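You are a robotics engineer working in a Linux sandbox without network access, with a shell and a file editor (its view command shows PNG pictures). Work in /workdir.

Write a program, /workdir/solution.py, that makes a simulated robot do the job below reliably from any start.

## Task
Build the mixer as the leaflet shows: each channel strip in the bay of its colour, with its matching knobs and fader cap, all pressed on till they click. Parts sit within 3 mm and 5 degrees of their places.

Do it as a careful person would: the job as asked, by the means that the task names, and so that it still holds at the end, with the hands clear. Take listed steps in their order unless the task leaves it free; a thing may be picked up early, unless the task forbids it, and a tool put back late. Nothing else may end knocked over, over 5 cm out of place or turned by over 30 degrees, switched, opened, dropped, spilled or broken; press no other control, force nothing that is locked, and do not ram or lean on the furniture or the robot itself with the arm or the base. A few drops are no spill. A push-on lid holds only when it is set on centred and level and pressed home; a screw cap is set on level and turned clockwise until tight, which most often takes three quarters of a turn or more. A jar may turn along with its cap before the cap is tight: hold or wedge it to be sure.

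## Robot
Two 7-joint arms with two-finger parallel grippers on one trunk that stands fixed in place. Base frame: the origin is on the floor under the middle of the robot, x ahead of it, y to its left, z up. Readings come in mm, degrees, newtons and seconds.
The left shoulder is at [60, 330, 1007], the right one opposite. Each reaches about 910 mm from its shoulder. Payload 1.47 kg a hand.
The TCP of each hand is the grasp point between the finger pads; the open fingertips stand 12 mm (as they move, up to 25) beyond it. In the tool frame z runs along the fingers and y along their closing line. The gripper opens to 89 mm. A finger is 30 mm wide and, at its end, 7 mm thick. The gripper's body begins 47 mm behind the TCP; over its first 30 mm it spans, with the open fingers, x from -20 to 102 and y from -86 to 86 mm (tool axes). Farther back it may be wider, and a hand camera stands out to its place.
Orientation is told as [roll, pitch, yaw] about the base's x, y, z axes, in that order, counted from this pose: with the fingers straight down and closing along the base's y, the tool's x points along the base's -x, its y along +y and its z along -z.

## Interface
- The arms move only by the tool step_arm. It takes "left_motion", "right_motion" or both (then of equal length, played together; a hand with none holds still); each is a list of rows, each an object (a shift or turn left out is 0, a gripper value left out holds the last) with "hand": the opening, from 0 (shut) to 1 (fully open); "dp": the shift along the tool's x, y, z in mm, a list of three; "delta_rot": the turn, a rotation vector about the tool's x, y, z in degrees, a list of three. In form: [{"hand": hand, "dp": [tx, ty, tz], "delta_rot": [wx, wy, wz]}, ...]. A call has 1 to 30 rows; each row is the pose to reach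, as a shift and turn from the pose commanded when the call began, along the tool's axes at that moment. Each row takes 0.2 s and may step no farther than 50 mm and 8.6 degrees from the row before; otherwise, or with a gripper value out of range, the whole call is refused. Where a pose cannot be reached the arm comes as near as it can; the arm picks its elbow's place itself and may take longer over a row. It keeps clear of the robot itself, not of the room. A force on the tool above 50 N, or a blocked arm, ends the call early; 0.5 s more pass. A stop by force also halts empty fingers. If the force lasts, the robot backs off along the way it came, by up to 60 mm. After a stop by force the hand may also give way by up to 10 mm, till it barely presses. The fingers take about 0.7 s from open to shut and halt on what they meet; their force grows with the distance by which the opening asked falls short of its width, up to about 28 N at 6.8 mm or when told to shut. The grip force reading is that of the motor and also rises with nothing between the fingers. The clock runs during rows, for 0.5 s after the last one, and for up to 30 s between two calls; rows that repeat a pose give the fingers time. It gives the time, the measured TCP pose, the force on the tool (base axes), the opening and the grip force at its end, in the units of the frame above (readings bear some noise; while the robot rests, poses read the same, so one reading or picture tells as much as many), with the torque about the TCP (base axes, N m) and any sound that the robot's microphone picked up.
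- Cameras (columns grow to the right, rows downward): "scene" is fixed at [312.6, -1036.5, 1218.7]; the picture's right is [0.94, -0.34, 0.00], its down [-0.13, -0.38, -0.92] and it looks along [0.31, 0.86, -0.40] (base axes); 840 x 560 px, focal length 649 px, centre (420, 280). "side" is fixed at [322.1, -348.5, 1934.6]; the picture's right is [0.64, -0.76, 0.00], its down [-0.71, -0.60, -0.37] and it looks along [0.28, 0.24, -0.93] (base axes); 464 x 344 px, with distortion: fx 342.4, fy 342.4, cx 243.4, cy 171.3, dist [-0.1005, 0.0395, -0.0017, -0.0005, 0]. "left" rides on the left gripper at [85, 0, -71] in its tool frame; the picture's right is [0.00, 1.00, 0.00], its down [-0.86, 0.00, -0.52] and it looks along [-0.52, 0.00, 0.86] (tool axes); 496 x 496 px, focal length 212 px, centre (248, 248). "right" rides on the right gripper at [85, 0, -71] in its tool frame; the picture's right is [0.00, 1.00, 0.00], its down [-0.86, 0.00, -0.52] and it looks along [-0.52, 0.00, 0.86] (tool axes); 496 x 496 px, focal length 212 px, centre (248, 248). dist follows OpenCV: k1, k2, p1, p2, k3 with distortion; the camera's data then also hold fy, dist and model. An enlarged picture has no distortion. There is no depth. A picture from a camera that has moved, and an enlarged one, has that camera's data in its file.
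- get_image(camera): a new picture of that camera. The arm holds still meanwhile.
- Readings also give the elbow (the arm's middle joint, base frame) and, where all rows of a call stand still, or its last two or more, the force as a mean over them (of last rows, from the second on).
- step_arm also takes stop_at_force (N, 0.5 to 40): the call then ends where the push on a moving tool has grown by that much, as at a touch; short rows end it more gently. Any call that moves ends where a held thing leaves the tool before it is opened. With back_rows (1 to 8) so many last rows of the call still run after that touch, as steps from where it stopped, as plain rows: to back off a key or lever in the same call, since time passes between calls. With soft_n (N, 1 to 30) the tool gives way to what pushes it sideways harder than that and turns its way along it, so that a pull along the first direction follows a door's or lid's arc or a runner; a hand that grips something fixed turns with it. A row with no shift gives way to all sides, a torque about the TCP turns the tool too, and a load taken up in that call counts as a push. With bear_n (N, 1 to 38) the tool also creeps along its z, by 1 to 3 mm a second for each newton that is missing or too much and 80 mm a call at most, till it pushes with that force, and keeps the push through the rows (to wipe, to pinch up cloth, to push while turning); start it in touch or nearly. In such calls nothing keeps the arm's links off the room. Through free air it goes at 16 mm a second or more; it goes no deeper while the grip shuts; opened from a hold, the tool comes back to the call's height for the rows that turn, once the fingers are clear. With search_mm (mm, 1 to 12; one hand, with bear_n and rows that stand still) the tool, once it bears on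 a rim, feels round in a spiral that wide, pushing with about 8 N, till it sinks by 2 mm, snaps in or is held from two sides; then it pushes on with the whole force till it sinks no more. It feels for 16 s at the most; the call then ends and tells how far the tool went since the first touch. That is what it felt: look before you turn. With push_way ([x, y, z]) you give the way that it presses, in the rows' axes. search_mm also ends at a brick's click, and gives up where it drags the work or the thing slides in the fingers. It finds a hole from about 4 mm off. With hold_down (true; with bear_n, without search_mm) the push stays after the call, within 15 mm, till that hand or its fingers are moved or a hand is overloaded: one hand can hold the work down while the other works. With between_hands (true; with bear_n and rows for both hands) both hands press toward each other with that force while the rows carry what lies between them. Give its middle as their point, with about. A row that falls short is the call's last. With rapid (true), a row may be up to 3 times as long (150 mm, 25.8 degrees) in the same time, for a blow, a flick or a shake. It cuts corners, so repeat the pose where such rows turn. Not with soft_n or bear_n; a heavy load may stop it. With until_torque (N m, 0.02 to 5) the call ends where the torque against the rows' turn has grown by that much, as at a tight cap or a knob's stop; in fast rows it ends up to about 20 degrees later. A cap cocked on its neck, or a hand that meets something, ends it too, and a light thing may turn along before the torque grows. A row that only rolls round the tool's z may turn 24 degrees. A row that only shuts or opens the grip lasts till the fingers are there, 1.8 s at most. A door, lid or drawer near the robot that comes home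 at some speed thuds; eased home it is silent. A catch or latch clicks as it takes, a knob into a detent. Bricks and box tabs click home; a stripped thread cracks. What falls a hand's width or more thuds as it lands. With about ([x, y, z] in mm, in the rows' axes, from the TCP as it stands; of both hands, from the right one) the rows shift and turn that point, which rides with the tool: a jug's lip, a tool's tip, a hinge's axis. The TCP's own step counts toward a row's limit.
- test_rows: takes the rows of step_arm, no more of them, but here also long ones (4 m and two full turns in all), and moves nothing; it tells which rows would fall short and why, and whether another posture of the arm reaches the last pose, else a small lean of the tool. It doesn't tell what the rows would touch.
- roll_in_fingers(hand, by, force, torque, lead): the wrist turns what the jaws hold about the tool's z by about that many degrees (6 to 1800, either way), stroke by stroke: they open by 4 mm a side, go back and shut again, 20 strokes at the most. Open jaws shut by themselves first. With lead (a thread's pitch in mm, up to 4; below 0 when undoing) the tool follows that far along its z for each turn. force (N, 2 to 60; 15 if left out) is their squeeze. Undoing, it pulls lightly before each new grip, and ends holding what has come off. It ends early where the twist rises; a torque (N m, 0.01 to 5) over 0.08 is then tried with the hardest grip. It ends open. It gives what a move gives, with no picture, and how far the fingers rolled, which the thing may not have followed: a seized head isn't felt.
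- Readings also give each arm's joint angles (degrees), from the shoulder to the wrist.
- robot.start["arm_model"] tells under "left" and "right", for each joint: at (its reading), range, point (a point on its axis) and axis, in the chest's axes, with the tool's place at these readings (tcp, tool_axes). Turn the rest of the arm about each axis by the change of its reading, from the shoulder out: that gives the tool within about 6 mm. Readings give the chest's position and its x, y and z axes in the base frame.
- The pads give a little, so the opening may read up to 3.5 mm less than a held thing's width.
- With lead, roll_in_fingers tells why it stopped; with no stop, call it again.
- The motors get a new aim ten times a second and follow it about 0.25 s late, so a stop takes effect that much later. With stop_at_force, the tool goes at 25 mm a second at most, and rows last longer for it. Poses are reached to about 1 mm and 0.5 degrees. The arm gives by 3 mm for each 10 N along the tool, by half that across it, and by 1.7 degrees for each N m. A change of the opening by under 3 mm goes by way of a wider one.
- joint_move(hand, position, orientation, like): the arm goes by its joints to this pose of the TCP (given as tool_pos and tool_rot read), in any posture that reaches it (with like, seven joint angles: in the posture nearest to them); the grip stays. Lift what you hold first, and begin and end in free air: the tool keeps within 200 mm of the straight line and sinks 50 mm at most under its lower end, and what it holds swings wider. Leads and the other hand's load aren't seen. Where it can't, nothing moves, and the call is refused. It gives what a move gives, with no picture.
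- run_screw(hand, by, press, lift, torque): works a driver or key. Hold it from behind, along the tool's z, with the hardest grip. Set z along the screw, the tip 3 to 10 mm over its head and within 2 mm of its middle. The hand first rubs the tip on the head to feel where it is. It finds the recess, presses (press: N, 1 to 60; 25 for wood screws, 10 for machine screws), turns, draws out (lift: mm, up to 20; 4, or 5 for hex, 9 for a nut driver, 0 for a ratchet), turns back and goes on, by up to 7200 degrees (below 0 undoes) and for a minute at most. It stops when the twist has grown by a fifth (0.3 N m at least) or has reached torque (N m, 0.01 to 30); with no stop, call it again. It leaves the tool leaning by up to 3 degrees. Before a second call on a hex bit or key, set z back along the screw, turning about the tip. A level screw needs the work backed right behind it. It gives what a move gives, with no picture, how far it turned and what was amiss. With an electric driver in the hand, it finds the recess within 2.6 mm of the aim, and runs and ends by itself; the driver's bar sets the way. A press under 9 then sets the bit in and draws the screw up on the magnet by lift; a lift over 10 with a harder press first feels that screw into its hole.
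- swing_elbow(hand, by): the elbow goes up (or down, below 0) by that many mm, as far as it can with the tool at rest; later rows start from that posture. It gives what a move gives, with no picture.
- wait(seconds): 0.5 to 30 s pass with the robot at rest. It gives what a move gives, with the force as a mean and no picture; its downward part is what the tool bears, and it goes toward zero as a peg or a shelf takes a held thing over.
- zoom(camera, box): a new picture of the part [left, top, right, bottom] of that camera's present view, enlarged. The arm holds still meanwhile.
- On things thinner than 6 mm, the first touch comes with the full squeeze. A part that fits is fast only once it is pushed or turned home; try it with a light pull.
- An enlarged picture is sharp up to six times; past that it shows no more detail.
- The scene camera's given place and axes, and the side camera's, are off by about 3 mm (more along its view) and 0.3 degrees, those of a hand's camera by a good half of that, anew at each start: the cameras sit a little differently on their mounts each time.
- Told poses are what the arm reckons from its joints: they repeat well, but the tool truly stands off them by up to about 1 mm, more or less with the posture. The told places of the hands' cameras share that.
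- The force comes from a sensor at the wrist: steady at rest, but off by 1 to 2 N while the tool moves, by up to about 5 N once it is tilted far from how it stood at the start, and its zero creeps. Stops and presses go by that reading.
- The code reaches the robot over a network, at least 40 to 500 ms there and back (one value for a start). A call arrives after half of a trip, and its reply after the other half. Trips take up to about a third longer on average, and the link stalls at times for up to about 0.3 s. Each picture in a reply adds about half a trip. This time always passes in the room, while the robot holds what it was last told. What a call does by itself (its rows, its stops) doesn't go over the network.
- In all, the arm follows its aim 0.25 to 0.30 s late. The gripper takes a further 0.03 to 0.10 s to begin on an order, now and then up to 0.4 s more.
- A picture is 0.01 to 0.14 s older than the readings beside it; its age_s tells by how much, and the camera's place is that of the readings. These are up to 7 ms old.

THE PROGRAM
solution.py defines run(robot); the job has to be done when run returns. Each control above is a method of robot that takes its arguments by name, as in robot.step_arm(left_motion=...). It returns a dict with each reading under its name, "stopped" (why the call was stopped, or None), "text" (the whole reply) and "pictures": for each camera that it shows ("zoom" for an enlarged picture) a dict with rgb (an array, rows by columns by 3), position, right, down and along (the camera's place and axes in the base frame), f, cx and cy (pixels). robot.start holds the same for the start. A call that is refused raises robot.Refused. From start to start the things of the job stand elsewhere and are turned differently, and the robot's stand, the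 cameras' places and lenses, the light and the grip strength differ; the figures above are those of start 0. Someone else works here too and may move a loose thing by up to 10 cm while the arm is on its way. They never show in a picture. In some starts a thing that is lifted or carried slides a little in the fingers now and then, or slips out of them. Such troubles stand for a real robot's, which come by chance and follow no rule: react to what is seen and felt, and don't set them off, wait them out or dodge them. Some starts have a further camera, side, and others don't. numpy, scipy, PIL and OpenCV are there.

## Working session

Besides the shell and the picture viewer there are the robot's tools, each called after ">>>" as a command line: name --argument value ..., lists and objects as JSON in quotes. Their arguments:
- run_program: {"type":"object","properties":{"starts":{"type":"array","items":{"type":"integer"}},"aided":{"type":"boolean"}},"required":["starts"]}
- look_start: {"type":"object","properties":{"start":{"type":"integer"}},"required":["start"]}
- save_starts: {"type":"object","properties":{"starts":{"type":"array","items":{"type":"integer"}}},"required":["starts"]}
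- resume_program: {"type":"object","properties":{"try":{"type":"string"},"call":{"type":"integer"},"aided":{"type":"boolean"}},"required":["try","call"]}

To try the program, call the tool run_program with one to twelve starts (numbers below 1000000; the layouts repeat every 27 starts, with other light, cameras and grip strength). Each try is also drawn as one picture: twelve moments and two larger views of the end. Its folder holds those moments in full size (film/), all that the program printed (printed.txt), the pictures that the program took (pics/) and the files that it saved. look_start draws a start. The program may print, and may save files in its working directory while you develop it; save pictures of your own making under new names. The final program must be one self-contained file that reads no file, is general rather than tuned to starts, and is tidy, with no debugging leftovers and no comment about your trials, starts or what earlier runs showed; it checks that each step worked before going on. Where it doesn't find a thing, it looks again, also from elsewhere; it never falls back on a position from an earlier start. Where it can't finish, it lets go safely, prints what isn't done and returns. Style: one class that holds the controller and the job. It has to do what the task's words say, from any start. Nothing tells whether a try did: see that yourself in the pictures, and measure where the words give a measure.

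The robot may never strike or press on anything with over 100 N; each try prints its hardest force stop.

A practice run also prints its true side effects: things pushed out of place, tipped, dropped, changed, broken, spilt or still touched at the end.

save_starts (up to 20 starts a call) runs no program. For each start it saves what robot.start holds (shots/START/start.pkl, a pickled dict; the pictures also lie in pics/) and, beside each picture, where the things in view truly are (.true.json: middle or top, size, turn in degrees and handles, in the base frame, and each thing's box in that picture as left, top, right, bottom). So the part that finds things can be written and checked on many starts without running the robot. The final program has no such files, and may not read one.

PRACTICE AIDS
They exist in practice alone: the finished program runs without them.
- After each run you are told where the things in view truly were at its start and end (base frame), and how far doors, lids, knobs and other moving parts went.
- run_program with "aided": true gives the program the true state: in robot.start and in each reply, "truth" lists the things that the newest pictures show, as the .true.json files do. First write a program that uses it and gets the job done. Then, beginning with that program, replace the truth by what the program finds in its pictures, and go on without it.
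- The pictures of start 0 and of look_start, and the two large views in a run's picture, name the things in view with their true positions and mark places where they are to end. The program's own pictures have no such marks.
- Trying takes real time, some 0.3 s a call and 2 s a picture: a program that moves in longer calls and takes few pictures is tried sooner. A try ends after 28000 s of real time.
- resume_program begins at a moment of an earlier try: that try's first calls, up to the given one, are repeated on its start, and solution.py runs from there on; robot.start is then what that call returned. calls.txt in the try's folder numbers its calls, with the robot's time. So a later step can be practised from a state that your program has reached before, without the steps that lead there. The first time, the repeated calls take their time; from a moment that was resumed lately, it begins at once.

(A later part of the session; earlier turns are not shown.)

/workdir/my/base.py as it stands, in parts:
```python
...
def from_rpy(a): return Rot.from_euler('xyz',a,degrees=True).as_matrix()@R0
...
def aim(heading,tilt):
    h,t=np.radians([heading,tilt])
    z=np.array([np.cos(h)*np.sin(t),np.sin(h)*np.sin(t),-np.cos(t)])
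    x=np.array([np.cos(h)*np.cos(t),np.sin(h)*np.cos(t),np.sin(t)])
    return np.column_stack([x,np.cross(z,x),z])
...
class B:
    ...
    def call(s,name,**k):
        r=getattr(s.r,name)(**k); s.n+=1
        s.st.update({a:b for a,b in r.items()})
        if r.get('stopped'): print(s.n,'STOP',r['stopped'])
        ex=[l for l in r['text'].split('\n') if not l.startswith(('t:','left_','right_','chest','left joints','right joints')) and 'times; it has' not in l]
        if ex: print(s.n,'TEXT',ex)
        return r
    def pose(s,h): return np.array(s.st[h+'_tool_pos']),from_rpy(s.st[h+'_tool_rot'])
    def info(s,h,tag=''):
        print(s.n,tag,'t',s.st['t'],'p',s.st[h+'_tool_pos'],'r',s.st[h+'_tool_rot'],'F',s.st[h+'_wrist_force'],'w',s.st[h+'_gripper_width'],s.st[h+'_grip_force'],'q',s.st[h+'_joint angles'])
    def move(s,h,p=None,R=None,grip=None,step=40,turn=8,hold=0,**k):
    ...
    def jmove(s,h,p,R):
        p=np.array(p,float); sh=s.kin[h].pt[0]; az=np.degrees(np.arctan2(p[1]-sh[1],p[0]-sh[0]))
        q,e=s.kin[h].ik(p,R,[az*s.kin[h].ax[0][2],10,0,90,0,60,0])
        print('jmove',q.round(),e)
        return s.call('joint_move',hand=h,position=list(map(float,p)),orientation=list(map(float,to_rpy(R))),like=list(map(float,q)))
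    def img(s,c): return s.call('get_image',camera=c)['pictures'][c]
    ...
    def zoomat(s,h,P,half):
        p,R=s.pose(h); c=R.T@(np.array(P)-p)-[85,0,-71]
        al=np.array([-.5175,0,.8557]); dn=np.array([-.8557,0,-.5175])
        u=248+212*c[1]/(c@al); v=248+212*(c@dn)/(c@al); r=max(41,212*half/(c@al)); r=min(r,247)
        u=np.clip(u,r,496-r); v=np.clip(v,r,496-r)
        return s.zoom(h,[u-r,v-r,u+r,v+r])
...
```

```bash
cd /workdir; cat > my/mont.py <<'E'
import sys,cv2,numpy as np,glob
# usage: mont.py out cols size files...
out,cols,size=sys.argv[1],int(sys.argv[2]),int(sys.argv[3])
ims=[]
for f in sys.argv[4:]:
    im=cv2.imread(f); s=size/max(im.shape[:2]); im=cv2.resize(im,None,fx=s,fy=s,interpolation=cv2.INTER_AREA if s<1 else cv2.INTER_CUBIC)
    cv2.putText(im,f.split('/')[-1][:-4],(4,14),0,0.5,(0,255,255),1); ims.append(im)
H=max(i.shape[0] for i in ims); W=max(i.shape[1] for i in ims)
ims=[cv2.copyMakeBorder(i,0,H-i.shape[0],0,W-i.shape[1],0) for i in ims]
while len(ims)%cols: ims.append(np.zeros_like(ims[0]))
cv2.imwrite(out,np.vstack([np.hstack(ims[i:i+cols]) for i in range(0,len(ims),cols)]))
E
P=runs/005_start0/pics; ls $P/*.png; python3 my/mont.py my/m.png 3 496 $P/003* $P/004*png $P/007*png $P/009*png $P/012*png $P/013*png 2>&1 | tail -1;  python3 my/mont.py my/m.png 3 496 $(ls $P/*.png | grep -v 000_ | head -6); python3 my/mont.py my/m2.png 3 496 $(ls $P/*.png | grep -v 000_ | tail -n +7)
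```

```text
runs/005_start0/pics/000_left.png
runs/005_start0/pics/000_right.png
runs/005_start0/pics/000_scene.png
runs/005_start0/pics/000_side.png
runs/005_start0/pics/002_right.png
runs/005_start0/pics/003_zoom.png
runs/005_start0/pics/004_zoom.png
runs/005_start0/pics/008_right.png
runs/005_start0/pics/010_left.png
runs/005_start0/pics/011_scene.png
runs/005_start0/pics/013_right.png
runs/005_start0/pics/014_zoom.png
runs/005_start0/pics/017_zoom.png
runs/005_start0/pics/020_zoom.png
runs/005_start0/pics/021_zoom.png
runs/005_start0/pics/023_zoom.png
runs/005_start0/pics/026_right.png
runs/005_start0/pics/027_zoom.png
AttributeError: 'NoneType' object has no attribute 'shape'
```

View /workdir/my/m.png

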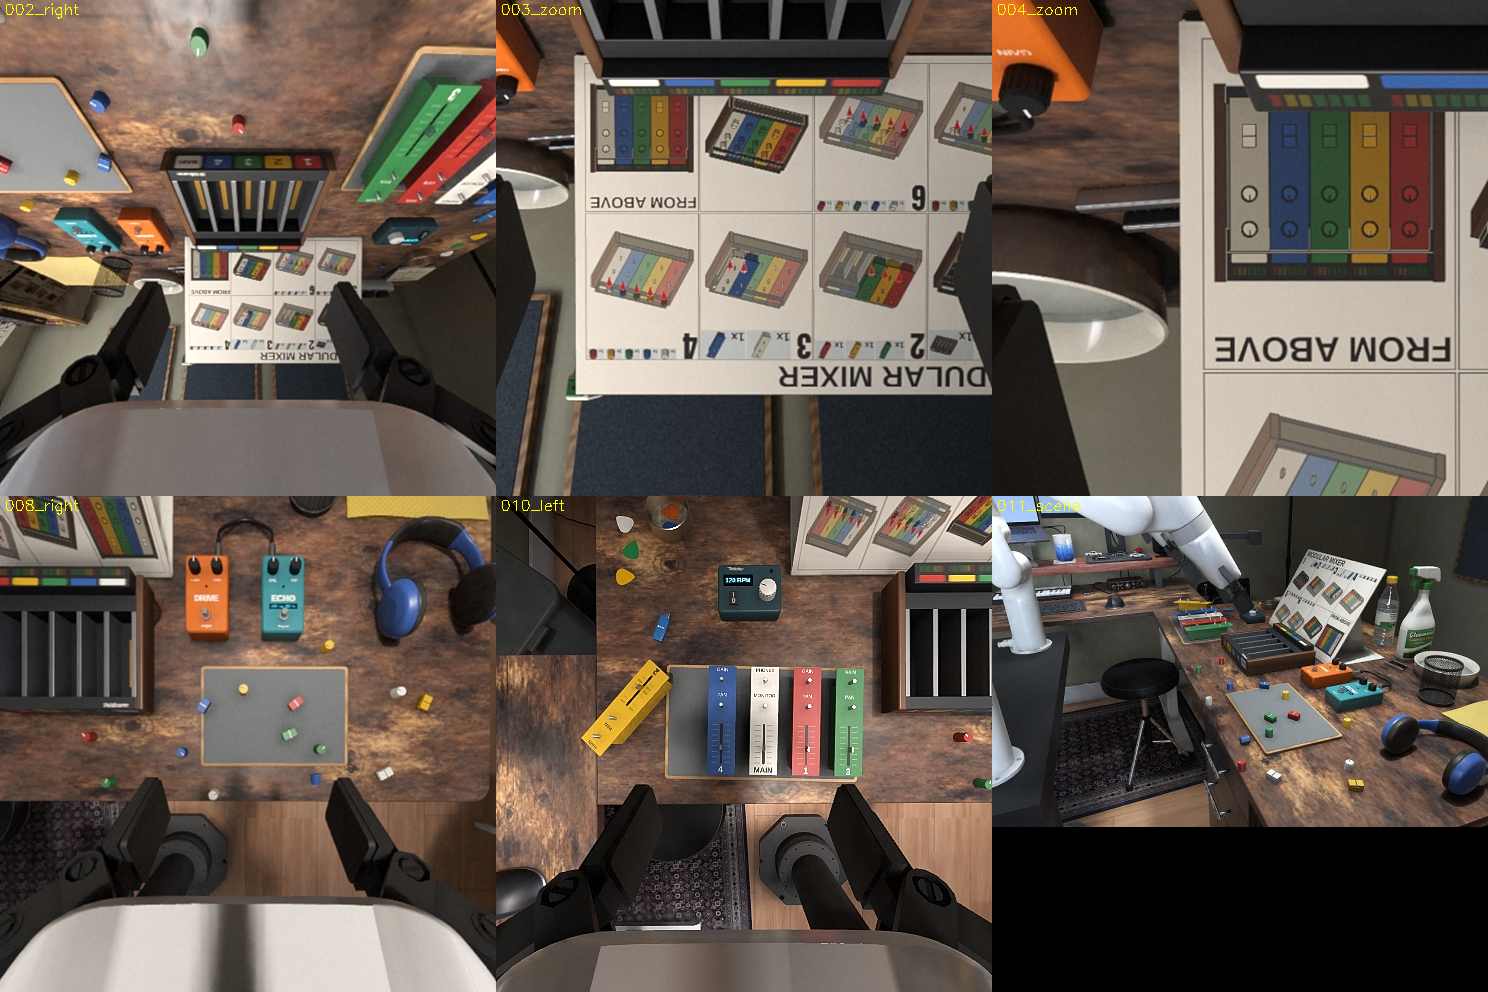

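View /workdir/my/m2.png

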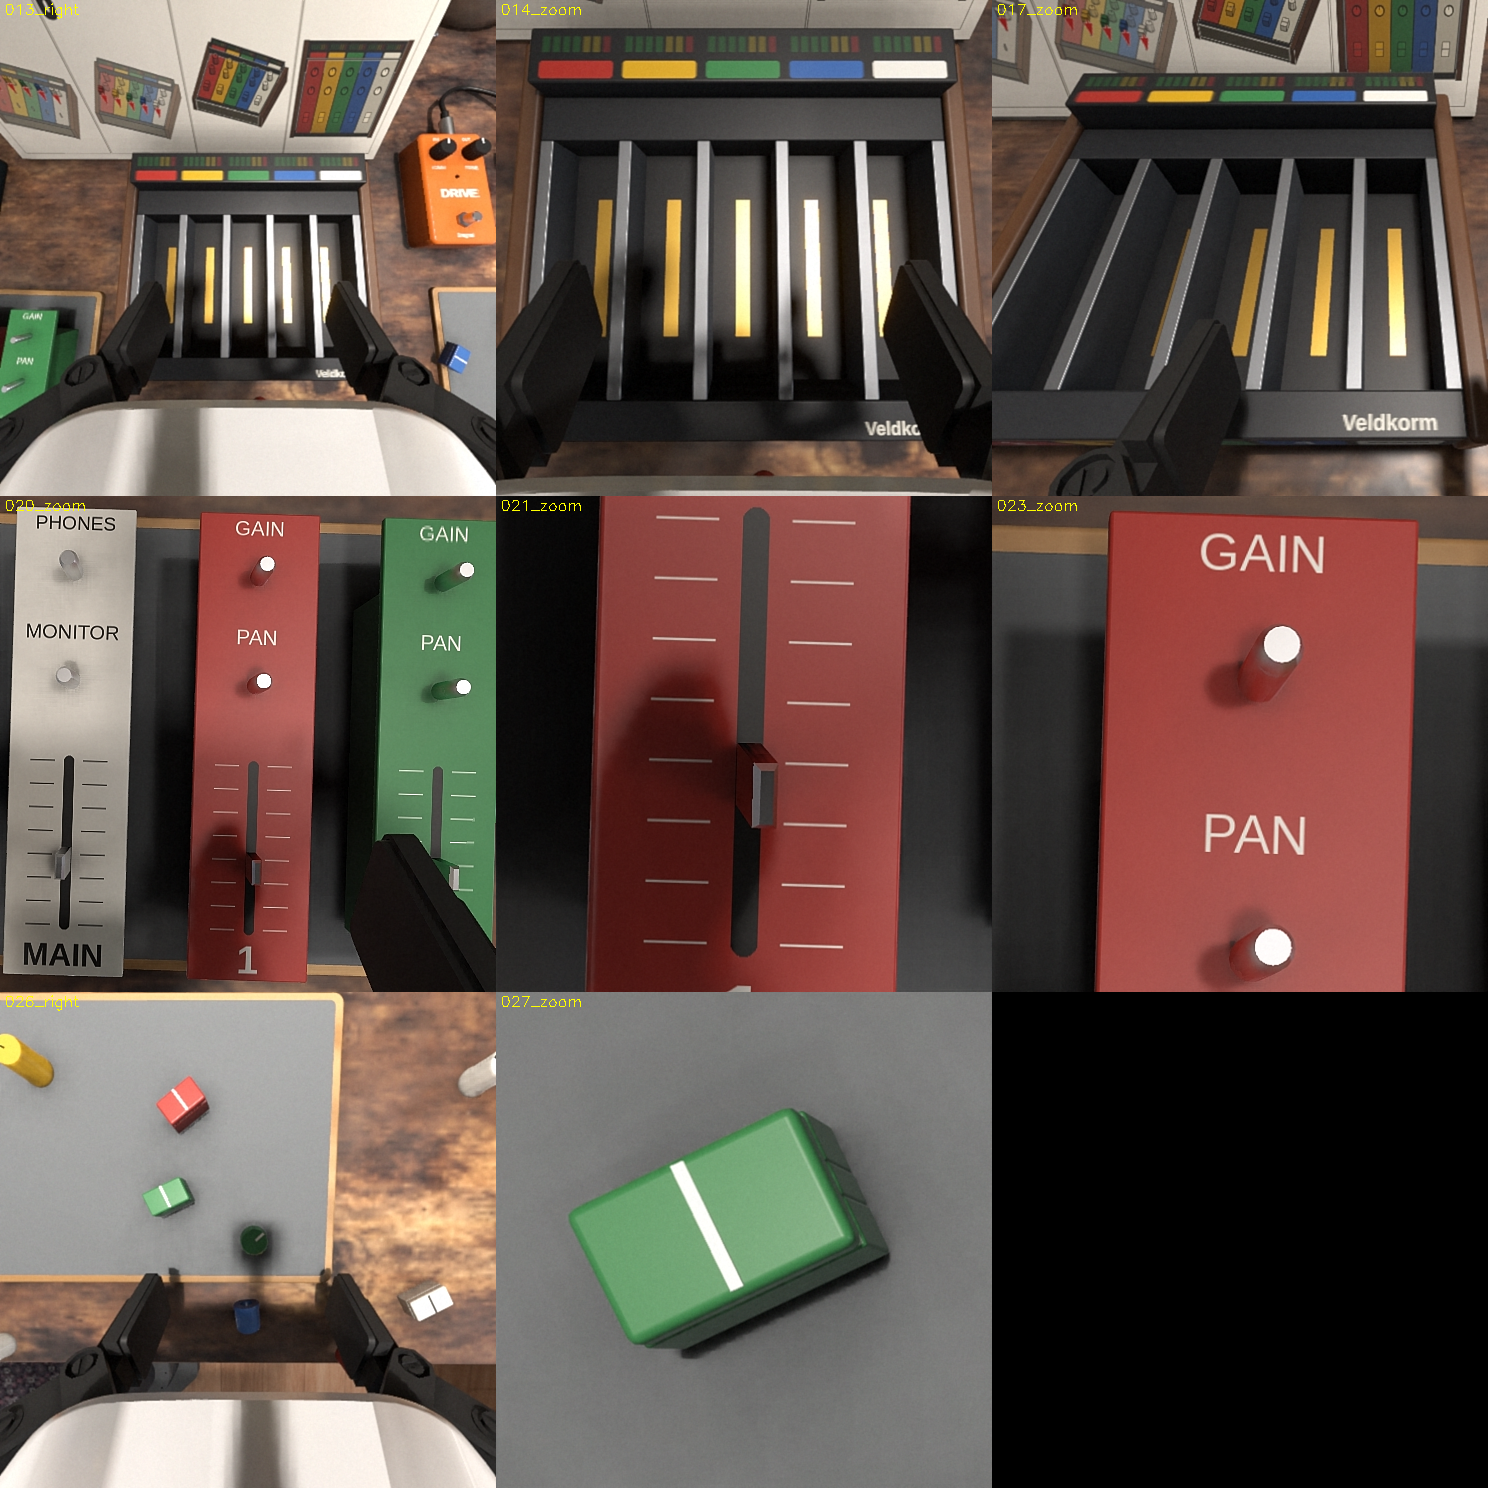

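```bash
cd /workdir; cat > my/cams.py <<'E'
import sys; sys.path.insert(0,'my')
from base import *
import glob
for s in sorted(int(p.split('/')[1]) for p in glob.glob('shots/*')):
    d=pickle.load(open(f'shots/{s}/start.pkl','rb'))
    o=f'{s:3d} '
    for h in('left','right'):
        c=d['pictures'][h]; p=np.array(d[h+'_tool_pos']); R=from_rpy(d[h+'_tool_rot'])
        o+=f"{(R.T@(c['position']-p)).round(0)} {(R.T@c['along']).round(2)} f{c['f']:.0f} {c['cx']:.0f},{c['cy']:.0f} {c['rgb'].shape[:2]} {'D' if 'dist' in c else ''}|"
    print(o,len(d['pictures']), 'D' if 'dist' in d['pictures']['scene'] else '', d['pictures']['scene']['f'], d['arm_model']['left']['point'][0])
E
python3 my/cams.py; cat runs/005_start0/calls.txt | tr '\n' ';'
```

```text
  0 [ 85.  -1. -70.] [-0.52 -0.    0.86] f212 248,248 (496, 496) |[ 85.  -1. -72.] [-0.52 -0.    0.86] f212 248,248 (496, 496) | 4  648.8 [60.0, 330.0, 0.0]
  1 [ 85.  -1. -70.] [-0.52  0.    0.86] f212 248,248 (496, 496) |[ 84.  -0. -72.] [-0.52  0.    0.86] f212 248,248 (496, 496) | 4  637.0 [60.0, 330.0, 0.0]
  2 [ 86.  -1. -70.] [-0.52  0.    0.86] f212 248,248 (496, 496) |[ 85.  -2. -72.] [-0.52 -0.    0.86] f212 248,248 (496, 496) | 4  617.0 [60.0, 330.0, 0.0]
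  3 [ 85.  -0. -70.] [-0.52 -0.    0.86] f212 248,248 (496, 496) |[ 84.  -1. -71.] [-0.52  0.    0.86] f212 248,248 (496, 496) | 4  702.8 [60.0, 330.0, 0.0]
  4 [ 86.  -0. -70.] [-0.52  0.    0.86] f212 248,248 (496, 496) |[ 86.  -2. -72.] [-0.52  0.    0.86] f212 248,248 (496, 496) | 4  637.3 [60.0, 330.0, 0.0]
  5 [ 85.   1. -70.] [-0.52  0.    0.86] f212 248,248 (496, 496) |[ 84.   2. -72.] [-0.52  0.    0.86] f212 248,248 (496, 496) | 4  588.5 [60.0, 330.0, 0.0]
  6 [ 85.  -1. -70.] [-0.52  0.    0.86] f212 248,248 (496, 496) |[ 84.  -2. -72.] [-0.52 -0.    0.86] f212 248,248 (496, 496) | 4  698.0 [60.0, 330.0, 0.0]
  7 [ 86.  -0. -70.] [-0.52  0.    0.86] f212 248,248 (496, 496) |[ 86.  -1. -72.] [-0.52 -0.    0.86] f212 248,248 (496, 496) | 4  700.1 [60.0, 330.0, 0.0]
  8 [ 86.   1. -70.] [-0.52  0.    0.86] f212 248,248 (496, 496) |[ 87.   1. -72.] [-0.52  0.    0.86] f212 248,248 (496, 496) | 4  702.7 [60.0, 330.0, 0.0]
  9 [ 85.  -0. -70.] [-0.52  0.    0.86] f212 248,248 (496, 496) |[ 84.   1. -71.] [-0.52 -0.    0.86] f212 248,248 (496, 496) | 4  625.7 [60.0, 330.0, 0.0]
 10 [ 85.   0. -70.] [-0.52 -0.    0.86] f212 248,248 (496, 496) |[ 85.   2. -72.] [-0.52 -0.    0.86] f212 248,248 (496, 496) | 4  769.3 [60.0, 330.0, 0.0]
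 11 [ 86.   1. -70.] [-0.52 -0.    0.86] f212 248,248 (496, 496) |[ 87.   0. -72.] [-0.52 -0.    0.86] f212 248,248 (496, 496) | 4  753.6 [60.0, 330.0, 0.0]
 12 [ 85.   1. -70.] [-0.52  0.    0.86] f212 248,248 (496, 496) |[ 86.   1. -71.] [-0.52  0.    0.86] f212 248,248 (496, 496) | 4  711.0 [60.0, 330.0, 0.0]
 13 [ 85.  -1. -70.] [-0.52  0.    0.86] f212 248,248 (496, 496) |[ 83.  -1. -72.] [-0.52 -0.    0.86] f212 248,248 (496, 496) | 4  670.8 [60.0, 330.0, 0.0]
 14 [ 84.   0. -70.] [-0.52 -0.    0.86] f212 248,248 (496, 496) |[ 84.   1. -72.] [-0.52 -0.    0.86] f212 248,248 (496, 496) | 4  699.0 [60.0, 330.0, 0.0]
 15 [ 84.   0. -70.] [-0.52  0.    0.86] f212 248,248 (496, 496) |[ 84.   1. -72.] [-0.52  0.    0.86] f212 248,248 (496, 496) | 4  727.6 [60.0, 330.0, 0.0]
 16 [ 84.   1. -70.] [-0.52  0.    0.86] f212 248,248 (496, 496) |[ 85.   2. -72.] [-0.52  0.    0.86] f212 248,248 (496, 496) | 4  656.0 [60.0, 330.0, 0.0]
 17 [ 86.   0. -70.] [-0.52 -0.    0.86] f212 248,248 (496, 496) |[ 87.   0. -72.] [-0.52  0.    0.86] f212 248,248 (496, 496) | 4  651.5 [60.0, 330.0, 0.0]
 18 [ 85.   0. -71.] [-0.52  0.    0.86] f212 248,248 (496, 496) |[ 84.   2. -72.] [-0.52  0.    0.86] f212 248,248 (496, 496) | 4  726.8 [60.0, 330.0, 0.0]
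 19 [ 84.   0. -70.] [-0.52  0.    0.86] f212 248,248 (496, 496) |[ 85.   2. -72.] [-0.52  0.    0.86] f212 248,248 (496, 496) | 4  657.0 [60.0, 330.0, 0.0]
 20 [ 84.  -1. -70.] [-0.52 -0.    0.86] f212 248,248 (496, 496) |[ 84.  -1. -71.] [-0.52  0.    0.86] f212 248,248 (496, 496) | 4  581.5 [60.0, 330.0, 0.0]
 21 [ 85.   1. -70.] [-0.52 -0.    0.86] f212 248,248 (496, 496) |[ 86.   2. -72.] [-0.52  0.    0.86] f212 248,248 (496, 496) | 4  710.6 [60.0, 330.0, 0.0]
 22 [ 85.   0. -70.] [-0.52  0.    0.86] f212 248,248 (496, 496) |[ 86.   0. -72.] [-0.52  0.    0.86] f212 248,248 (496, 496) | 4  763.3 [60.0, 330.0, 0.0]
 23 [ 86.   0. -70.] [-0.52  0.    0.86] f212 248,248 (496, 496) |[ 86.  -1. -72.] [-0.52 -0.    0.86] f212 248,248 (496, 496) | 4  708.9 [60.0, 330.0, 0.0]
 24 [ 85.  -0. -70.] [-0.52  0.    0.86] f212 248,248 (496, 496) |[ 83.   0. -72.] [-0.52  0.    0.86] f212 248,248 (496, 496) | 4  723.3 [60.0, 330.0, 0.0]
 25 [ 85.  -1. -70.] [-0.52  0.    0.86] f212 248,248 (496, 496) |[ 84.  -2. -72.] [-0.52  0.    0.86] f212 248,248 (496, 496) | 4  701.5 [60.0, 330.0, 0.0]
 26 [ 85.   0. -70.] [-0.52 -0.    0.86] f212 248,248 (496, 496) |[ 86.   1. -71.] [-0.52 -0.    0.86] f212 248,248 (496, 496) | 4  688.3 [60.0, 330.0, 0.0]
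1 1.5 s step_arm;2 1.8 s get_image;3 2.2 s zoom;4 2.6 s zoom;5 4.6 s step_arm;6 8.6 s joint_move;7 8.9 s get_image;8 12.8 s joint_move;9 13.1 s get_image;10 13.5 s get_image;11 16.5 s step_arm;12 16.7 s get_image;13 17.1 s zoom;14 18.8 s step_arm;15 19.0 s zoom;16 21.6 s step_arm;17 23.4 s step_arm;18 23.7 s zoom;19 24.1 s zoom;20 24.5 s zoom;21 26.4 s step_arm;22 28.4 s step_arm;23 28.7 s get_image;24 29.1 s zoom;
```

>>> save_starts --starts '[27,28,54,81,100,200,300,1000,5000,77777]'

```text
shots/27: start.pkl, pics/000_scene.true.json, pics/000_right.true.json, pics/000_left.true.json, pics/000_side.true.json
shots/28: start.pkl, pics/000_scene.true.json, pics/000_right.true.json, pics/000_left.true.json, pics/000_side.true.json
shots/54: start.pkl, pics/000_scene.true.json, pics/000_right.true.json, pics/000_left.true.json, pics/000_side.true.json
shots/81: start.pkl, pics/000_scene.true.json, pics/000_right.true.json, pics/000_left.true.json, pics/000_side.true.json
shots/100: start.pkl, pics/000_scene.true.json, pics/000_right.true.json, pics/000_left.true.json, pics/000_side.true.json
shots/200: start.pkl, pics/000_scene.true.json, pics/000_right.true.json, pics/000_left.true.json, pics/000_side.true.json
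shots/300: start.pkl, pics/000_scene.true.json, pics/000_right.true.json, pics/000_left.true.json, pics/000_side.true.json
shots/1000: start.pkl, pics/000_scene.true.json, pics/000_right.true.json, pics/000_left.true.json, pics/000_side.true.json
shots/5000: start.pkl, pics/000_scene.true.json, pics/000_right.true.json, pics/000_left.true.json, pics/000_side.true.json
shots/77777: start.pkl, pics/000_scene.true.json, pics/000_right.true.json, pics/000_left.true.json, pics/000_side.true.json
```

```bash
cd /workdir; python3 my/cams.py | tail -10; cat > my/t.py <<'E'
import pickle,cv2,numpy as np
rows=[]
for h in('left','right'):
  ims=[]
  for s in (0,5,8,13,27,100):
    d=pickle.load(open(f'shots/{s}/start.pkl','rb'))
    im=d['pictures'][h]['rgb'][270:430,110:190]
    im=(255*(im/255.)**0.5).astype(np.uint8)
    im=cv2.resize(im,None,fx=3,fy=3,interpolation=cv2.INTER_CUBIC)
    for y in range(0,480,60): im[y,::4]=(255,255,0)
    ims.append(im)
  rows.append(np.hstack(ims))
cv2.imwrite('my/m.png',np.vstack(rows)[...,::-1])
E
python3 my/t.py
```

```text
 27 [ 85.  -0. -70.] [-0.52 -0.    0.86] f212 248,248 (496, 496) |[ 85.  -2. -71.] [-0.52 -0.    0.86] f212 248,248 (496, 496) | 4  664.4 [60.0, 330.0, 0.0]
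 28 [ 85.   0. -70.] [-0.52  0.    0.86] f212 248,248 (496, 496) |[ 85.   2. -71.] [-0.52  0.    0.86] f212 248,248 (496, 496) | 4  687.5 [60.0, 330.0, 0.0]
 54 [ 85.   0. -70.] [-0.52 -0.    0.86] f212 248,248 (496, 496) |[ 87.  -1. -71.] [-0.52 -0.    0.86] f212 248,248 (496, 496) | 4  641.4 [60.0, 330.0, 0.0]
 81 [ 85.   1. -70.] [-0.52 -0.    0.86] f212 248,248 (496, 496) |[ 86.   1. -71.] [-0.52 -0.    0.86] f212 248,248 (496, 496) | 4  683.7 [60.0, 330.0, 0.0]
100 [ 86.  -1. -70.] [-0.52  0.    0.86] f212 248,248 (496, 496) |[ 85.  -2. -72.] [-0.52  0.    0.86] f212 248,248 (496, 496) | 4  703.3 [60.0, 330.0, 0.0]
200 [ 85.   0. -70.] [-0.52 -0.    0.86] f212 248,248 (496, 496) |[ 86.   2. -71.] [-0.52 -0.    0.86] f212 248,248 (496, 496) | 4  714.1 [60.0, 330.0, 0.0]
300 [ 86.   0. -70.] [-0.52  0.    0.86] f212 248,248 (496, 496) |[ 87.   0. -72.] [-0.52  0.    0.86] f212 248,248 (496, 496) | 4  747.5 [60.0, 330.0, 0.0]
1000 [ 84.   0. -70.] [-0.52  0.    0.86] f212 248,248 (496, 496) |[ 84.   1. -72.] [-0.52  0.    0.86] f212 248,248 (496, 496) | 4  698.9 [60.0, 330.0, 0.0]
5000 [ 86.   0. -70.] [-0.52  0.    0.86] f212 248,248 (496, 496) |[ 87.  -0. -72.] [-0.52  0.    0.86] f212 248,248 (496, 496) | 4  585.7 [60.0, 330.0, 0.0]
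77777 [ 84.   0. -70.] [-0.52  0.    0.86] f212 248,248 (496, 496) |[ 84.   1. -71.] [-0.52  0.    0.86] f212 248,248 (496, 496) | 4  769.3 [60.0, 330.0, 0.0]
```

View /workdir/my/m.png

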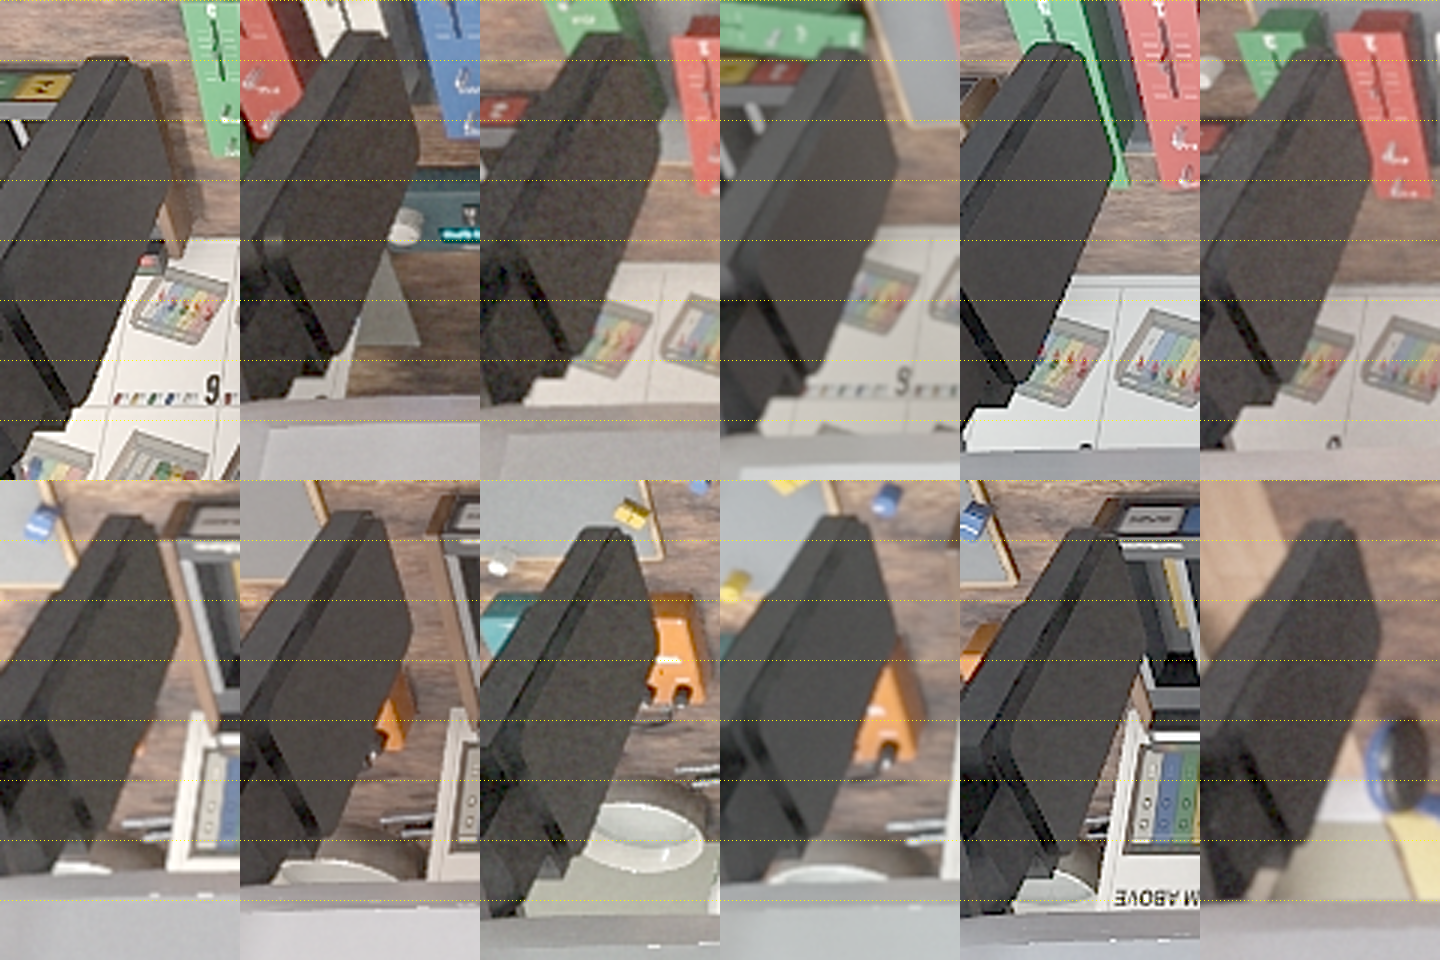

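```bash
cd /workdir; cat > my/vis.py <<'E'
import numpy as np, cv2, json
class Cam:
    def __init__(s,d):
        s.rgb=d['rgb']; s.c=np.array(d['position'],float); s.R=np.array([d['right'],d['down'],d['along']],float)
        s.f=d['f']; s.pp=np.array([d['cx'],d['cy']],float)-0.5
        s.g=cv2.GaussianBlur(np.sqrt(s.rgb.astype(np.float32)/255)*255,(0,0),0.8)
    def proj(s,P):
        q=(np.asarray(P,float)-s.c)@s.R.T
        return q[...,:2]/q[...,2:]*s.f+s.pp
    def ray(s,uv):
        uv=(np.asarray(uv,float)-s.pp)/s.f
        return np.concatenate([uv,np.ones(uv.shape[:-1]+(1,))],-1)@s.R
    def hit(s,uv,z):
        r=s.ray(uv); return s.c+r*((z-s.c[2])/r[...,2:])
def load(p):
    d=json.load(open(p+'.json')); d['rgb']=cv2.imread(p+'.png')[...,::-1].copy(); return Cam(d)
def tri(obs):
    A=np.zeros((3,3));b=np.zeros(3)
    for c,uv in obs:
        r=c.ray(uv); r/=np.linalg.norm(r); M=np.eye(3)-np.outer(r,r); A+=M;b+=M@c.c
    P=np.linalg.solve(A,b); return P.round(1),[round(float(np.linalg.norm(c.proj(P)-uv)),1) for c,uv in obs]
def seg(a,b,n=12,m=0.08):
    a=np.array(a,float);b=np.array(b,float); t=np.linspace(m,1-m,n)[:,None]
    return np.hstack([a+t*(b-a),np.tile((b-a)/np.linalg.norm(b-a),(n,1))])
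def circ(c,r,n=16,a0=0,a1=360):
    t=np.radians(np.linspace(a0,a1,n,endpoint=False)); z=0*t
    return np.c_[c[0]+r*np.cos(t),c[1]+r*np.sin(t),c[2]+z,-np.sin(t),np.cos(t),z]
def refine(cams,fn,x0,sig,reach=(10,6,4,3,2,2),draw=None):
    x=np.array(x0,float); x0=x.copy(); sig=np.array(sig,float)
    for rch in reach:
        H=np.diag(1/sig**2); g=(x0-x)/sig**2; res=[]; pts=[]
        for k,c in enumerate(cams):
            E=fn(x,k); uv=c.proj(E[:,:3]); t=c.proj(E[:,:3]+.01*E[:,3:])-uv; t/=np.linalg.norm(t,axis=1)[:,None]; n=np.c_[-t[:,1],t[:,0]]
            s=np.arange(-rch-1,rch+1.01,.25)
            S=(uv[:,None]+s[None,:,None]*n[:,None]).astype(np.float32)
            v=sum(cv2.remap(c.g,S[...,0]+np.float32(o)*t[:,:1].astype(np.float32),S[...,1]+np.float32(o)*t[:,1:].astype(np.float32),cv2.INTER_LINEAR) for o in(-1,0,1))/3
            G=np.linalg.norm(v[:,4:]-v[:,:-4],axis=2); ss=s[2:-2]
            i=np.argmax(G*np.exp(-.5*(ss/rch)**2*0.5),1); ar=np.arange(len(i))
            W=G*(np.abs(ss[None]-ss[i][:,None])<1.3); W=np.maximum(W-0.5*W.max(1,keepdims=True),0)+1e-9; d=(W*ss).sum(1)/W.sum(1)
            ok=(G[ar,i]>3)&(uv.min(1)>3)&(uv[:,0]<c.rgb.shape[1]-3)&(uv[:,1]<c.rgb.shape[0]-3)
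            w=ok/(1+(d/(rch/3))**2)**2
            J=np.stack([((c.proj(fn(x+1e-3*np.eye(len(x))[j],k)[:,:3])-uv)*n).sum(1)/1e-3 for j in range(len(x))],1)
            H+=J.T@(J*w[:,None]); g+=J.T@(w*d); res.append(np.median(np.abs(d[ok])))
            pts.append((uv,ok))
        x+=np.linalg.solve(H,g)
    if draw:
        ims=[]
        for c,(uv,ok) in zip(cams,pts):
            im=cv2.resize(c.rgb,None,fx=1.5,fy=1.5,interpolation=cv2.INTER_CUBIC)
            for p,o in zip(uv,ok): cv2.circle(im,tuple(((p+.5)*1.5*16-8).astype(int)),16,(0,255,255) if o else (255,0,255),-1,cv2.LINE_AA,4)
            ims.append(im)
        cv2.imwrite(draw,np.hstack(ims)[...,::-1])
    return x,np.sqrt(np.diag(np.linalg.inv(H))),np.round(res,2)
def Rz(a):
    a=np.radians(a); return np.array([[np.cos(a),-np.sin(a),0],[np.sin(a),np.cos(a),0],[0,0,1]])
def tf(E,R,p): return np.hstack([E[:,:3]@R.T+p,E[:,3:]@R.T])
E
cat > my/t.py <<'E'
import sys; sys.path.insert(0,'my')
from vis import *
np.set_printoptions(suppress=True,precision=2,linewidth=150)
P='runs/005_start0/pics/'
a=load(P+'014_zoom'); b=load(P+'017_zoom')
# divider corners
for n,ua,ub in [('rear bay3 left',(710-496,142),(1224-992,159)),('rear bay5 right',(934-496,141),(1424-992,159)),('front bay5 left',(878-496,400),(1361-992,389)),('front bay4 left',(793-496,400),(1260-992,389)),
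  ('white lab',(910-496,69),(1395-992,96)),('red lab',(576-496,69),(1109-992,96)),('gold4 rear',(812-496,200),(1328-992,229)),('gold4 front',(815-496,336),(1320-992,355)),
  ('bridge top front R',(957-496,84),(1435-992,103)),('bridge foot R',(940-496,98),(1424-992,129)),('bridge top rear R',(953-496,29),(1426-992,73))]:
    print(n,tri([(a,ua),(b,ub)]))
s=load(P+'020_zoom'); s1=load(P+'021_zoom'); s2=load(P+'023_zoom'); s3=load('runs/004_start0/pics/006_zoom'); s4=load('runs/004_start0/pics/002_zoom')
def strip(x,k):
    E=[seg([-x[4]/2,-x[5]/2,0],[x[4]/2,-x[5]/2,0],30),seg([-x[4]/2,x[5]/2,0],[x[4]/2,x[5]/2,0],30),seg([x[4]/2,-20,0],[x[4]/2,20,0]),seg([-x[4]/2,-20,0],[-x[4]/2,20,0])]
    E+= [circ([x[6],0,x[8]],x[9]),circ([x[7],0,x[8]],x[9])]
    return tf(np.vstack(E),Rz(x[3]),x[:3])
print(s.c,s3.c)
print(refine([s,s2],strip,[629,207,804,-1,160,41,58,22,14,2.5],[5,5,5,3,.01,.01,5,5,3,1],reach=(14,10,6,4,3,2,2),draw='my/m.png'))
E
python3 my/t.py
```

```text
rear bay3 left (array([798. , -35. , 802.4]), [0.8, 0.7])
rear bay5 right (array([ 797.6, -152.4,  803.3]), [1.2, 1.0])
front bay5 left (array([ 669.2, -117.4,  801.1]), [0.4, 0.5])
front bay4 left (array([669.3, -75.9, 802.1]), [0.4, 0.5])
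white lab (array([ 829.6, -135.1,  820.7]), [0.4, 0.3])
red lab (array([829. ,  30.3, 821.6]), [0.4, 0.4])
gold4 rear (array([771.7, -93.9, 769.1]), [0.0, 0.1])
gold4 front (array([692.5, -94.1, 767.3]), [0.6, 0.7])
bridge top front R (array([ 821.2, -157.3,  822.1]), [1.1, 0.9])
bridge foot R (array([ 819.2, -154.2,  807.3]), [3.5, 2.8])
bridge top rear R (array([ 848.3, -155.1,  823.6]), [2.8, 2.1])
[630.1 239.6 979.2] [ 277.3  287.  1164. ]
(array([628.26, 206.41, 809.67,  -1.35, 160.  ,  41.  ,  58.61,  22.1 ,   8.8 ,   2.45]), array([0.06, 0.05, 0.12, 0.06, 0.01, 0.01, 0.18, 0.13, 0.37, 0.06]), array([0.42, 0.55]))
```

View /workdir/my/m.png

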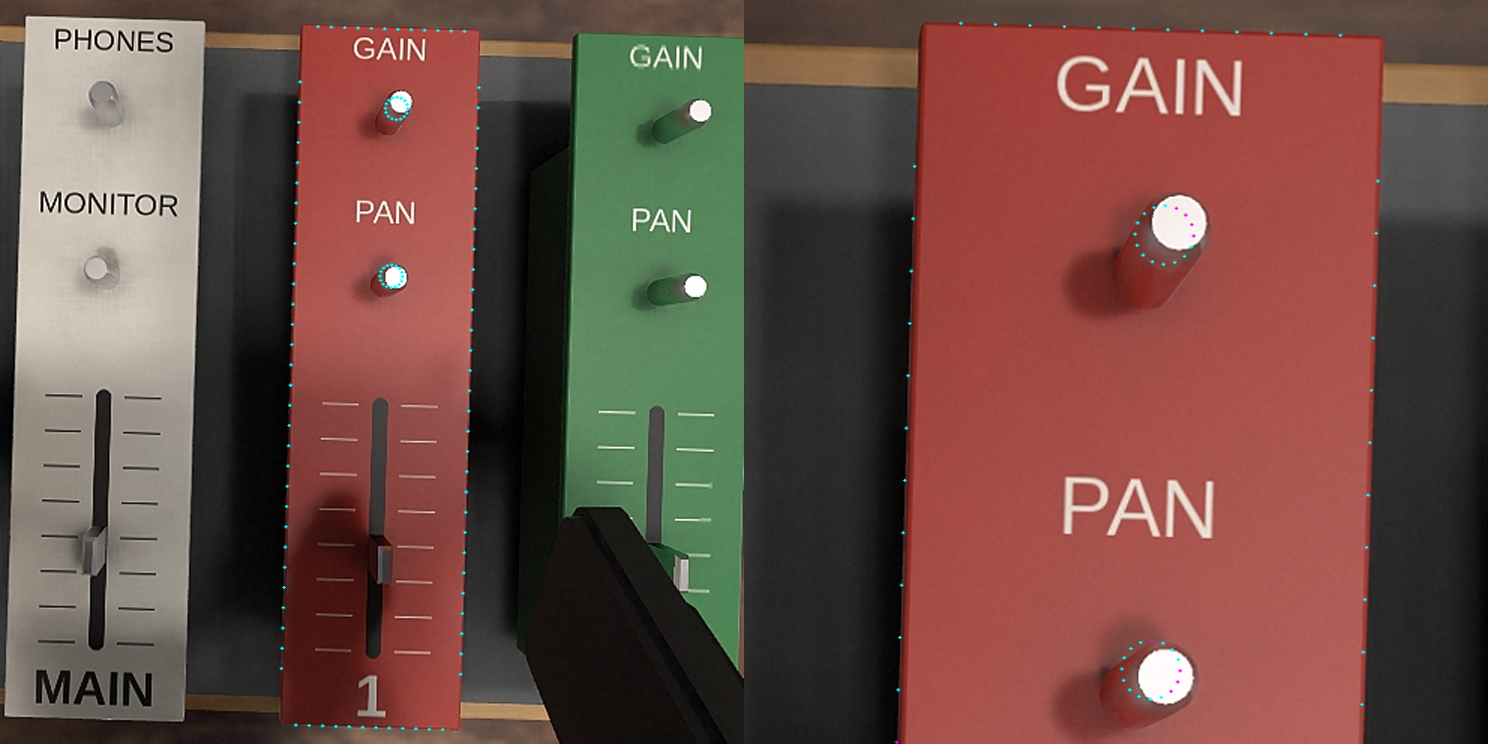

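```bash
cd /workdir; cat > my/e2.py <<'E'
AL=np.array([-.5175,0,.8557])
def run(robot):
    b=B(robot); log=[]
    def keep(tag,h,pic):
        log.append((tag,h,b.pose(h),pic,b.st[h+'_gripper_width']))
    def look(h,P,d,hd,tl,joint=True):
        R=aim(hd,tl); p=np.array(P)-d*R@AL-R@[85,0,-71]
        (b.jmove if joint else b.move)(h,p,R); b.call('wait',seconds=0.5)
    for h,P,sg in(('right',[640,-380,760],1),('left',[660,300,760],-1)):
        for i,(d,hd,tl) in enumerate([(330,0,31),(300,-50,50),(300,-30,15),(300,30,15),(300,50,50)]):
            look(h,P,d,hd,tl,i==0); keep('cal',h,b.img(h))
    # strip
    P=[652,479,790]
    for d,hd,tl in[(200,0,31),(200,47,70),(200,-43,75),(200,80,60)]:
        look('left',P,d,hd,tl); keep('ystrip','left',b.zoomat('left',P,90))
    P=[629,207,800]
    for d,hd,tl in[(200,0,31),(200,0,65),(200,-70,65),(200,50,55)]:
        look('left',P,d,hd,tl); keep('rstrip','left',b.zoomat('left',P,85))
    b.jmove('left',[500,400,1020],aim(0,31))
    P=[735,-50,800]
    for d,hd,tl in[(230,10,38),(230,0,65),(230,50,60),(230,-20,50)]:
        look('right',P,d,hd,tl); keep('frame','right',b.zoomat('right',P,135))
    P=[611,-399,774]
    for d,hd,tl in[(170,0,31),(200,25,72),(200,-65,72)]:
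        look('right',P,d,hd,tl); keep('cap','right',b.zoomat('right',P,20))
    P=[535,-445,768]
    for d,hd,tl in[(170,0,31),(200,90,70),(260,180,75)]:
        try:
            look('right',P,d,hd,tl); keep('knob','right',b.zoomat('right',P,20))
        except robot.Refused as e: print(e)
    # fingers of the right hand seen by the left
    b.jmove('right',[560,-60,960],aim(0,0))
    for hd,tl,C in[(-90,100,[560,150,1020]),]:
        R=aim(hd,tl); b.jmove('left',np.array(C)-R@[85,0,-71]+[0,60,0],R)
        for yaw in(0,90):
            b.move('right',[560,-60,960],aim(yaw,0))
            for g in(88.8,60,41,25,14,0):
                if yaw==0 and g not in(88.8,0): continue
                b.move('right',grip=g,hold=5); b.info('right')
                keep('fing','left',b.zoomat('left',[560,-60,1010],110)); log[-1]+=(b.pose('right'),b.st['right_gripper_width'])
    pickle.dump(log,open('log.pkl','wb'))
E
cat my/base.py my/e2.py > solution.py
```

```text
(no output)
```

>>> run_program --starts '[0]'

```text
start 0: the program ran to its end; ended at 179 s after 103 calls; force stops 6, the hardest at 68 N; side effects: none; picture: runs/007_start0/film.png
truly, at the start (base frame, mm): channel strip middle [629.0, 207.0, 793.0], turned -91.0 degrees; mixer knob middle [503.0, -516.0, 768.0], turned 104.0 degrees; mixer knob middle [606.0, -62.0, 768.0], turned -47.0 degrees; fader cap middle [662.0, -409.0, 774.0], turned 37.0 degrees; channel strip middle [652.0, 479.0, 789.0], turned 47.0 degrees; mixer knob middle [684.0, -323.0, 776.0], turned -26.0 degrees; mixer knob middle [759.0, -465.0, 768.0], turned 16.0 degrees; fader cap middle [665.0, -629.0, 766.0], turned -114.0 degrees; channel strip middle [628.0, 144.0, 793.0], turned -91.0 degrees;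 mixer knob middle [586.0, -449.0, 776.0], turned -137.0 degrees; mixer knob middle [529.0, -95.0, 768.0], turned -107.0 degrees; fader cap middle [611.0, -399.0, 774.0], turned 25.0 degrees; channel strip middle [632.0, 333.0, 793.0], turned -91.0 degrees; mixer knob middle [535.0, -445.0, 768.0], turned -86.0 degrees; mixer knob middle [580.0, -219.0, 768.0], turned 140.0 degrees; fader cap middle [658.0, -257.0, 774.0], turned -122.0 degrees
truly, at the end (base frame, mm): channel strip middle [629.0, 207.0, 793.0], turned -91.0 degrees; mixer knob middle [503.0, -516.0, 768.0], turned 104.0 degrees; mixer knob middle [606.0, -62.0, 768.0], turned -47.0 degrees; fader cap middle [662.0, -409.0, 774.0], turned 37.0 degrees; channel strip middle [652.0, 479.0, 789.0], turned 47.0 degrees; mixer knob middle [684.0, -323.0, 776.0], turned -26.0 degrees; mixer knob middle [759.0, -465.0, 768.0], turned 16.0 degrees; fader cap middle [665.0, -629.0, 766.0], turned -114.0 degrees; channel strip middle [628.0, 144.0, 793.0], turned -91.0 degrees; mixer knob middle [586.0, -449.0, 776.0], turned -137.0 degrees; mixer knob middle [529.0, -95.0, 768.0], turned -107.0 degrees; fader cap middle [611.0, -399.0, 774.0], turned 25.0 degrees; channel strip middle [639.0, 328.0, 793.0], turned -86.0 degrees; mixer knob middle [548.0, -506.0, 768.0], turned 117.0 degrees; mixer knob middle [580.0, -219.0, 768.0], turned 140.0 degrees; fader cap middle [658.0, -257.0, 774.0], turned -122.0 degrees
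 commanded pose is now the measured one
74 TEXT ['stops so far: 7, the hardest at 68 N', 'stopped (right hand): the force on the tool passed its limit at 50 N (the readings are from after the stop); the commanded pose is now the measured one']
75 TEXT ['stops so far: 7, the hardest at 68 N']
jmove [ -1.   3.  -6. 145.  83.   4. -89.] 0.1141931798048761
77 TEXT ['stops so far: 7, the hardest at 68 N']
78 TEXT ['stops so far: 7, the hardest at 68 N']
jmove [ -47.   59.    6.   69.   42.  106. -142.] 0.02776247797108751
80 TEXT ['stops so far: 7, the hardest at 68 N']
81 TEXT ['stops so far: 7, the hardest at 68 N']
jmove [ -4.  84. -20.   9.   1. 141. 158.] 144.30343506583324
it found no way there; nothing moved
jmove [30. 19. -2. 93.  1. 68. 28.] 0.14108257672917543
83 TEXT ['stops so far: 7, the hardest at 68 N']
jmove [   5.   36.  -13.  112.   95.  108. -147.] 0.0012132366006584797
84 TEXT ['stops so far: 7, the hardest at 68 N']
85 TEXT ['stops so far: 7, the hardest at 68 N']
86 TEXT ['stops so far: 7, the hardest at 68 N']
86  t 155.4 p [560.3, -59.5, 959.9] r [0.0, -0.1, 180.0] F [0.2, -0.2, 0.0] w 88.8 0.0 q [30.0, 19.4, -1.9, 93.0, 0.7, 67.7, 28.0]
88 TEXT ['stops so far: 7, the hardest at 68 N']
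88  t 158.4 p [560.3, -59.5, 959.9] r [0.0, -0.1, 180.0] F [0.3, 0.0, -0.2] w 0.0 22.4 q [30.0, 19.4, -1.9, 93.0, 0.7, 67.7, 28.0]
90 TEXT ['stops so far: 7, the hardest at 68 N']
91 TEXT ['stops so far: 7, the hardest at 68 N']
91  t 164.9 p [560.1, -60.2, 960.3] r [0.2, -0.1, -90.0] F [0.3, -0.1, -0.2] w 88.8 0.0 q [20.0, 19.4, 10.0, 93.4, -3.8, 67.4, -59.1]
93 TEXT ['stops so far: 7, the hardest at 68 N']
93  t 167.5 p [560.1, -60.2, 960.3] r [0.2, -0.1, -90.0] F [0.3, -0.1, -0.2] w 60.0 0.0 q [20.0, 19.4, 10.0, 93.4, -3.8, 67.4, -59.1]
95 TEXT ['stops so far: 7, the hardest at 68 N']
95  t 170.1 p [560.1, -60.2, 960.3] r [0.2, -0.1, -90.0] F [0.3, 0.0, -0.3] w 40.8 0.0 q [20.0, 19.4, 10.0, 93.4, -3.8, 67.4, -59.1]
97 TEXT ['stops so far: 7, the hardest at 68 N']
97  t 173.2 p [560.1, -60.2, 960.3] r [0.2, -0.1, -90.0] F [0.3, 0.0, -0.3] w 24.8 0.0 q [20.0, 19.4, 10.0, 93.4, -3.8, 67.4, -59.1]
99 TEXT ['stops so far: 7, the hardest at 68 N']
99  t 175.7 p [560.1, -60.2, 960.3] r [0.2, -0.1, -90.0] F [0.4, 0.1, -0.2] w 14.0 0.0 q [20.0, 19.4, 10.0, 93.4, -3.8, 67.4, -59.1]
101 TEXT ['stops so far: 7, the hardest at 68 N']
101  t 178.4 p [560.1, -60.2, 960.3] r [0.2, -0.1, -90.0] F [0.3, 0.1, -0.3] w 0.0 22.8 q [20.0, 19.4, 10.0, 93.4, -3.8, 67.4, -59.1]
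```

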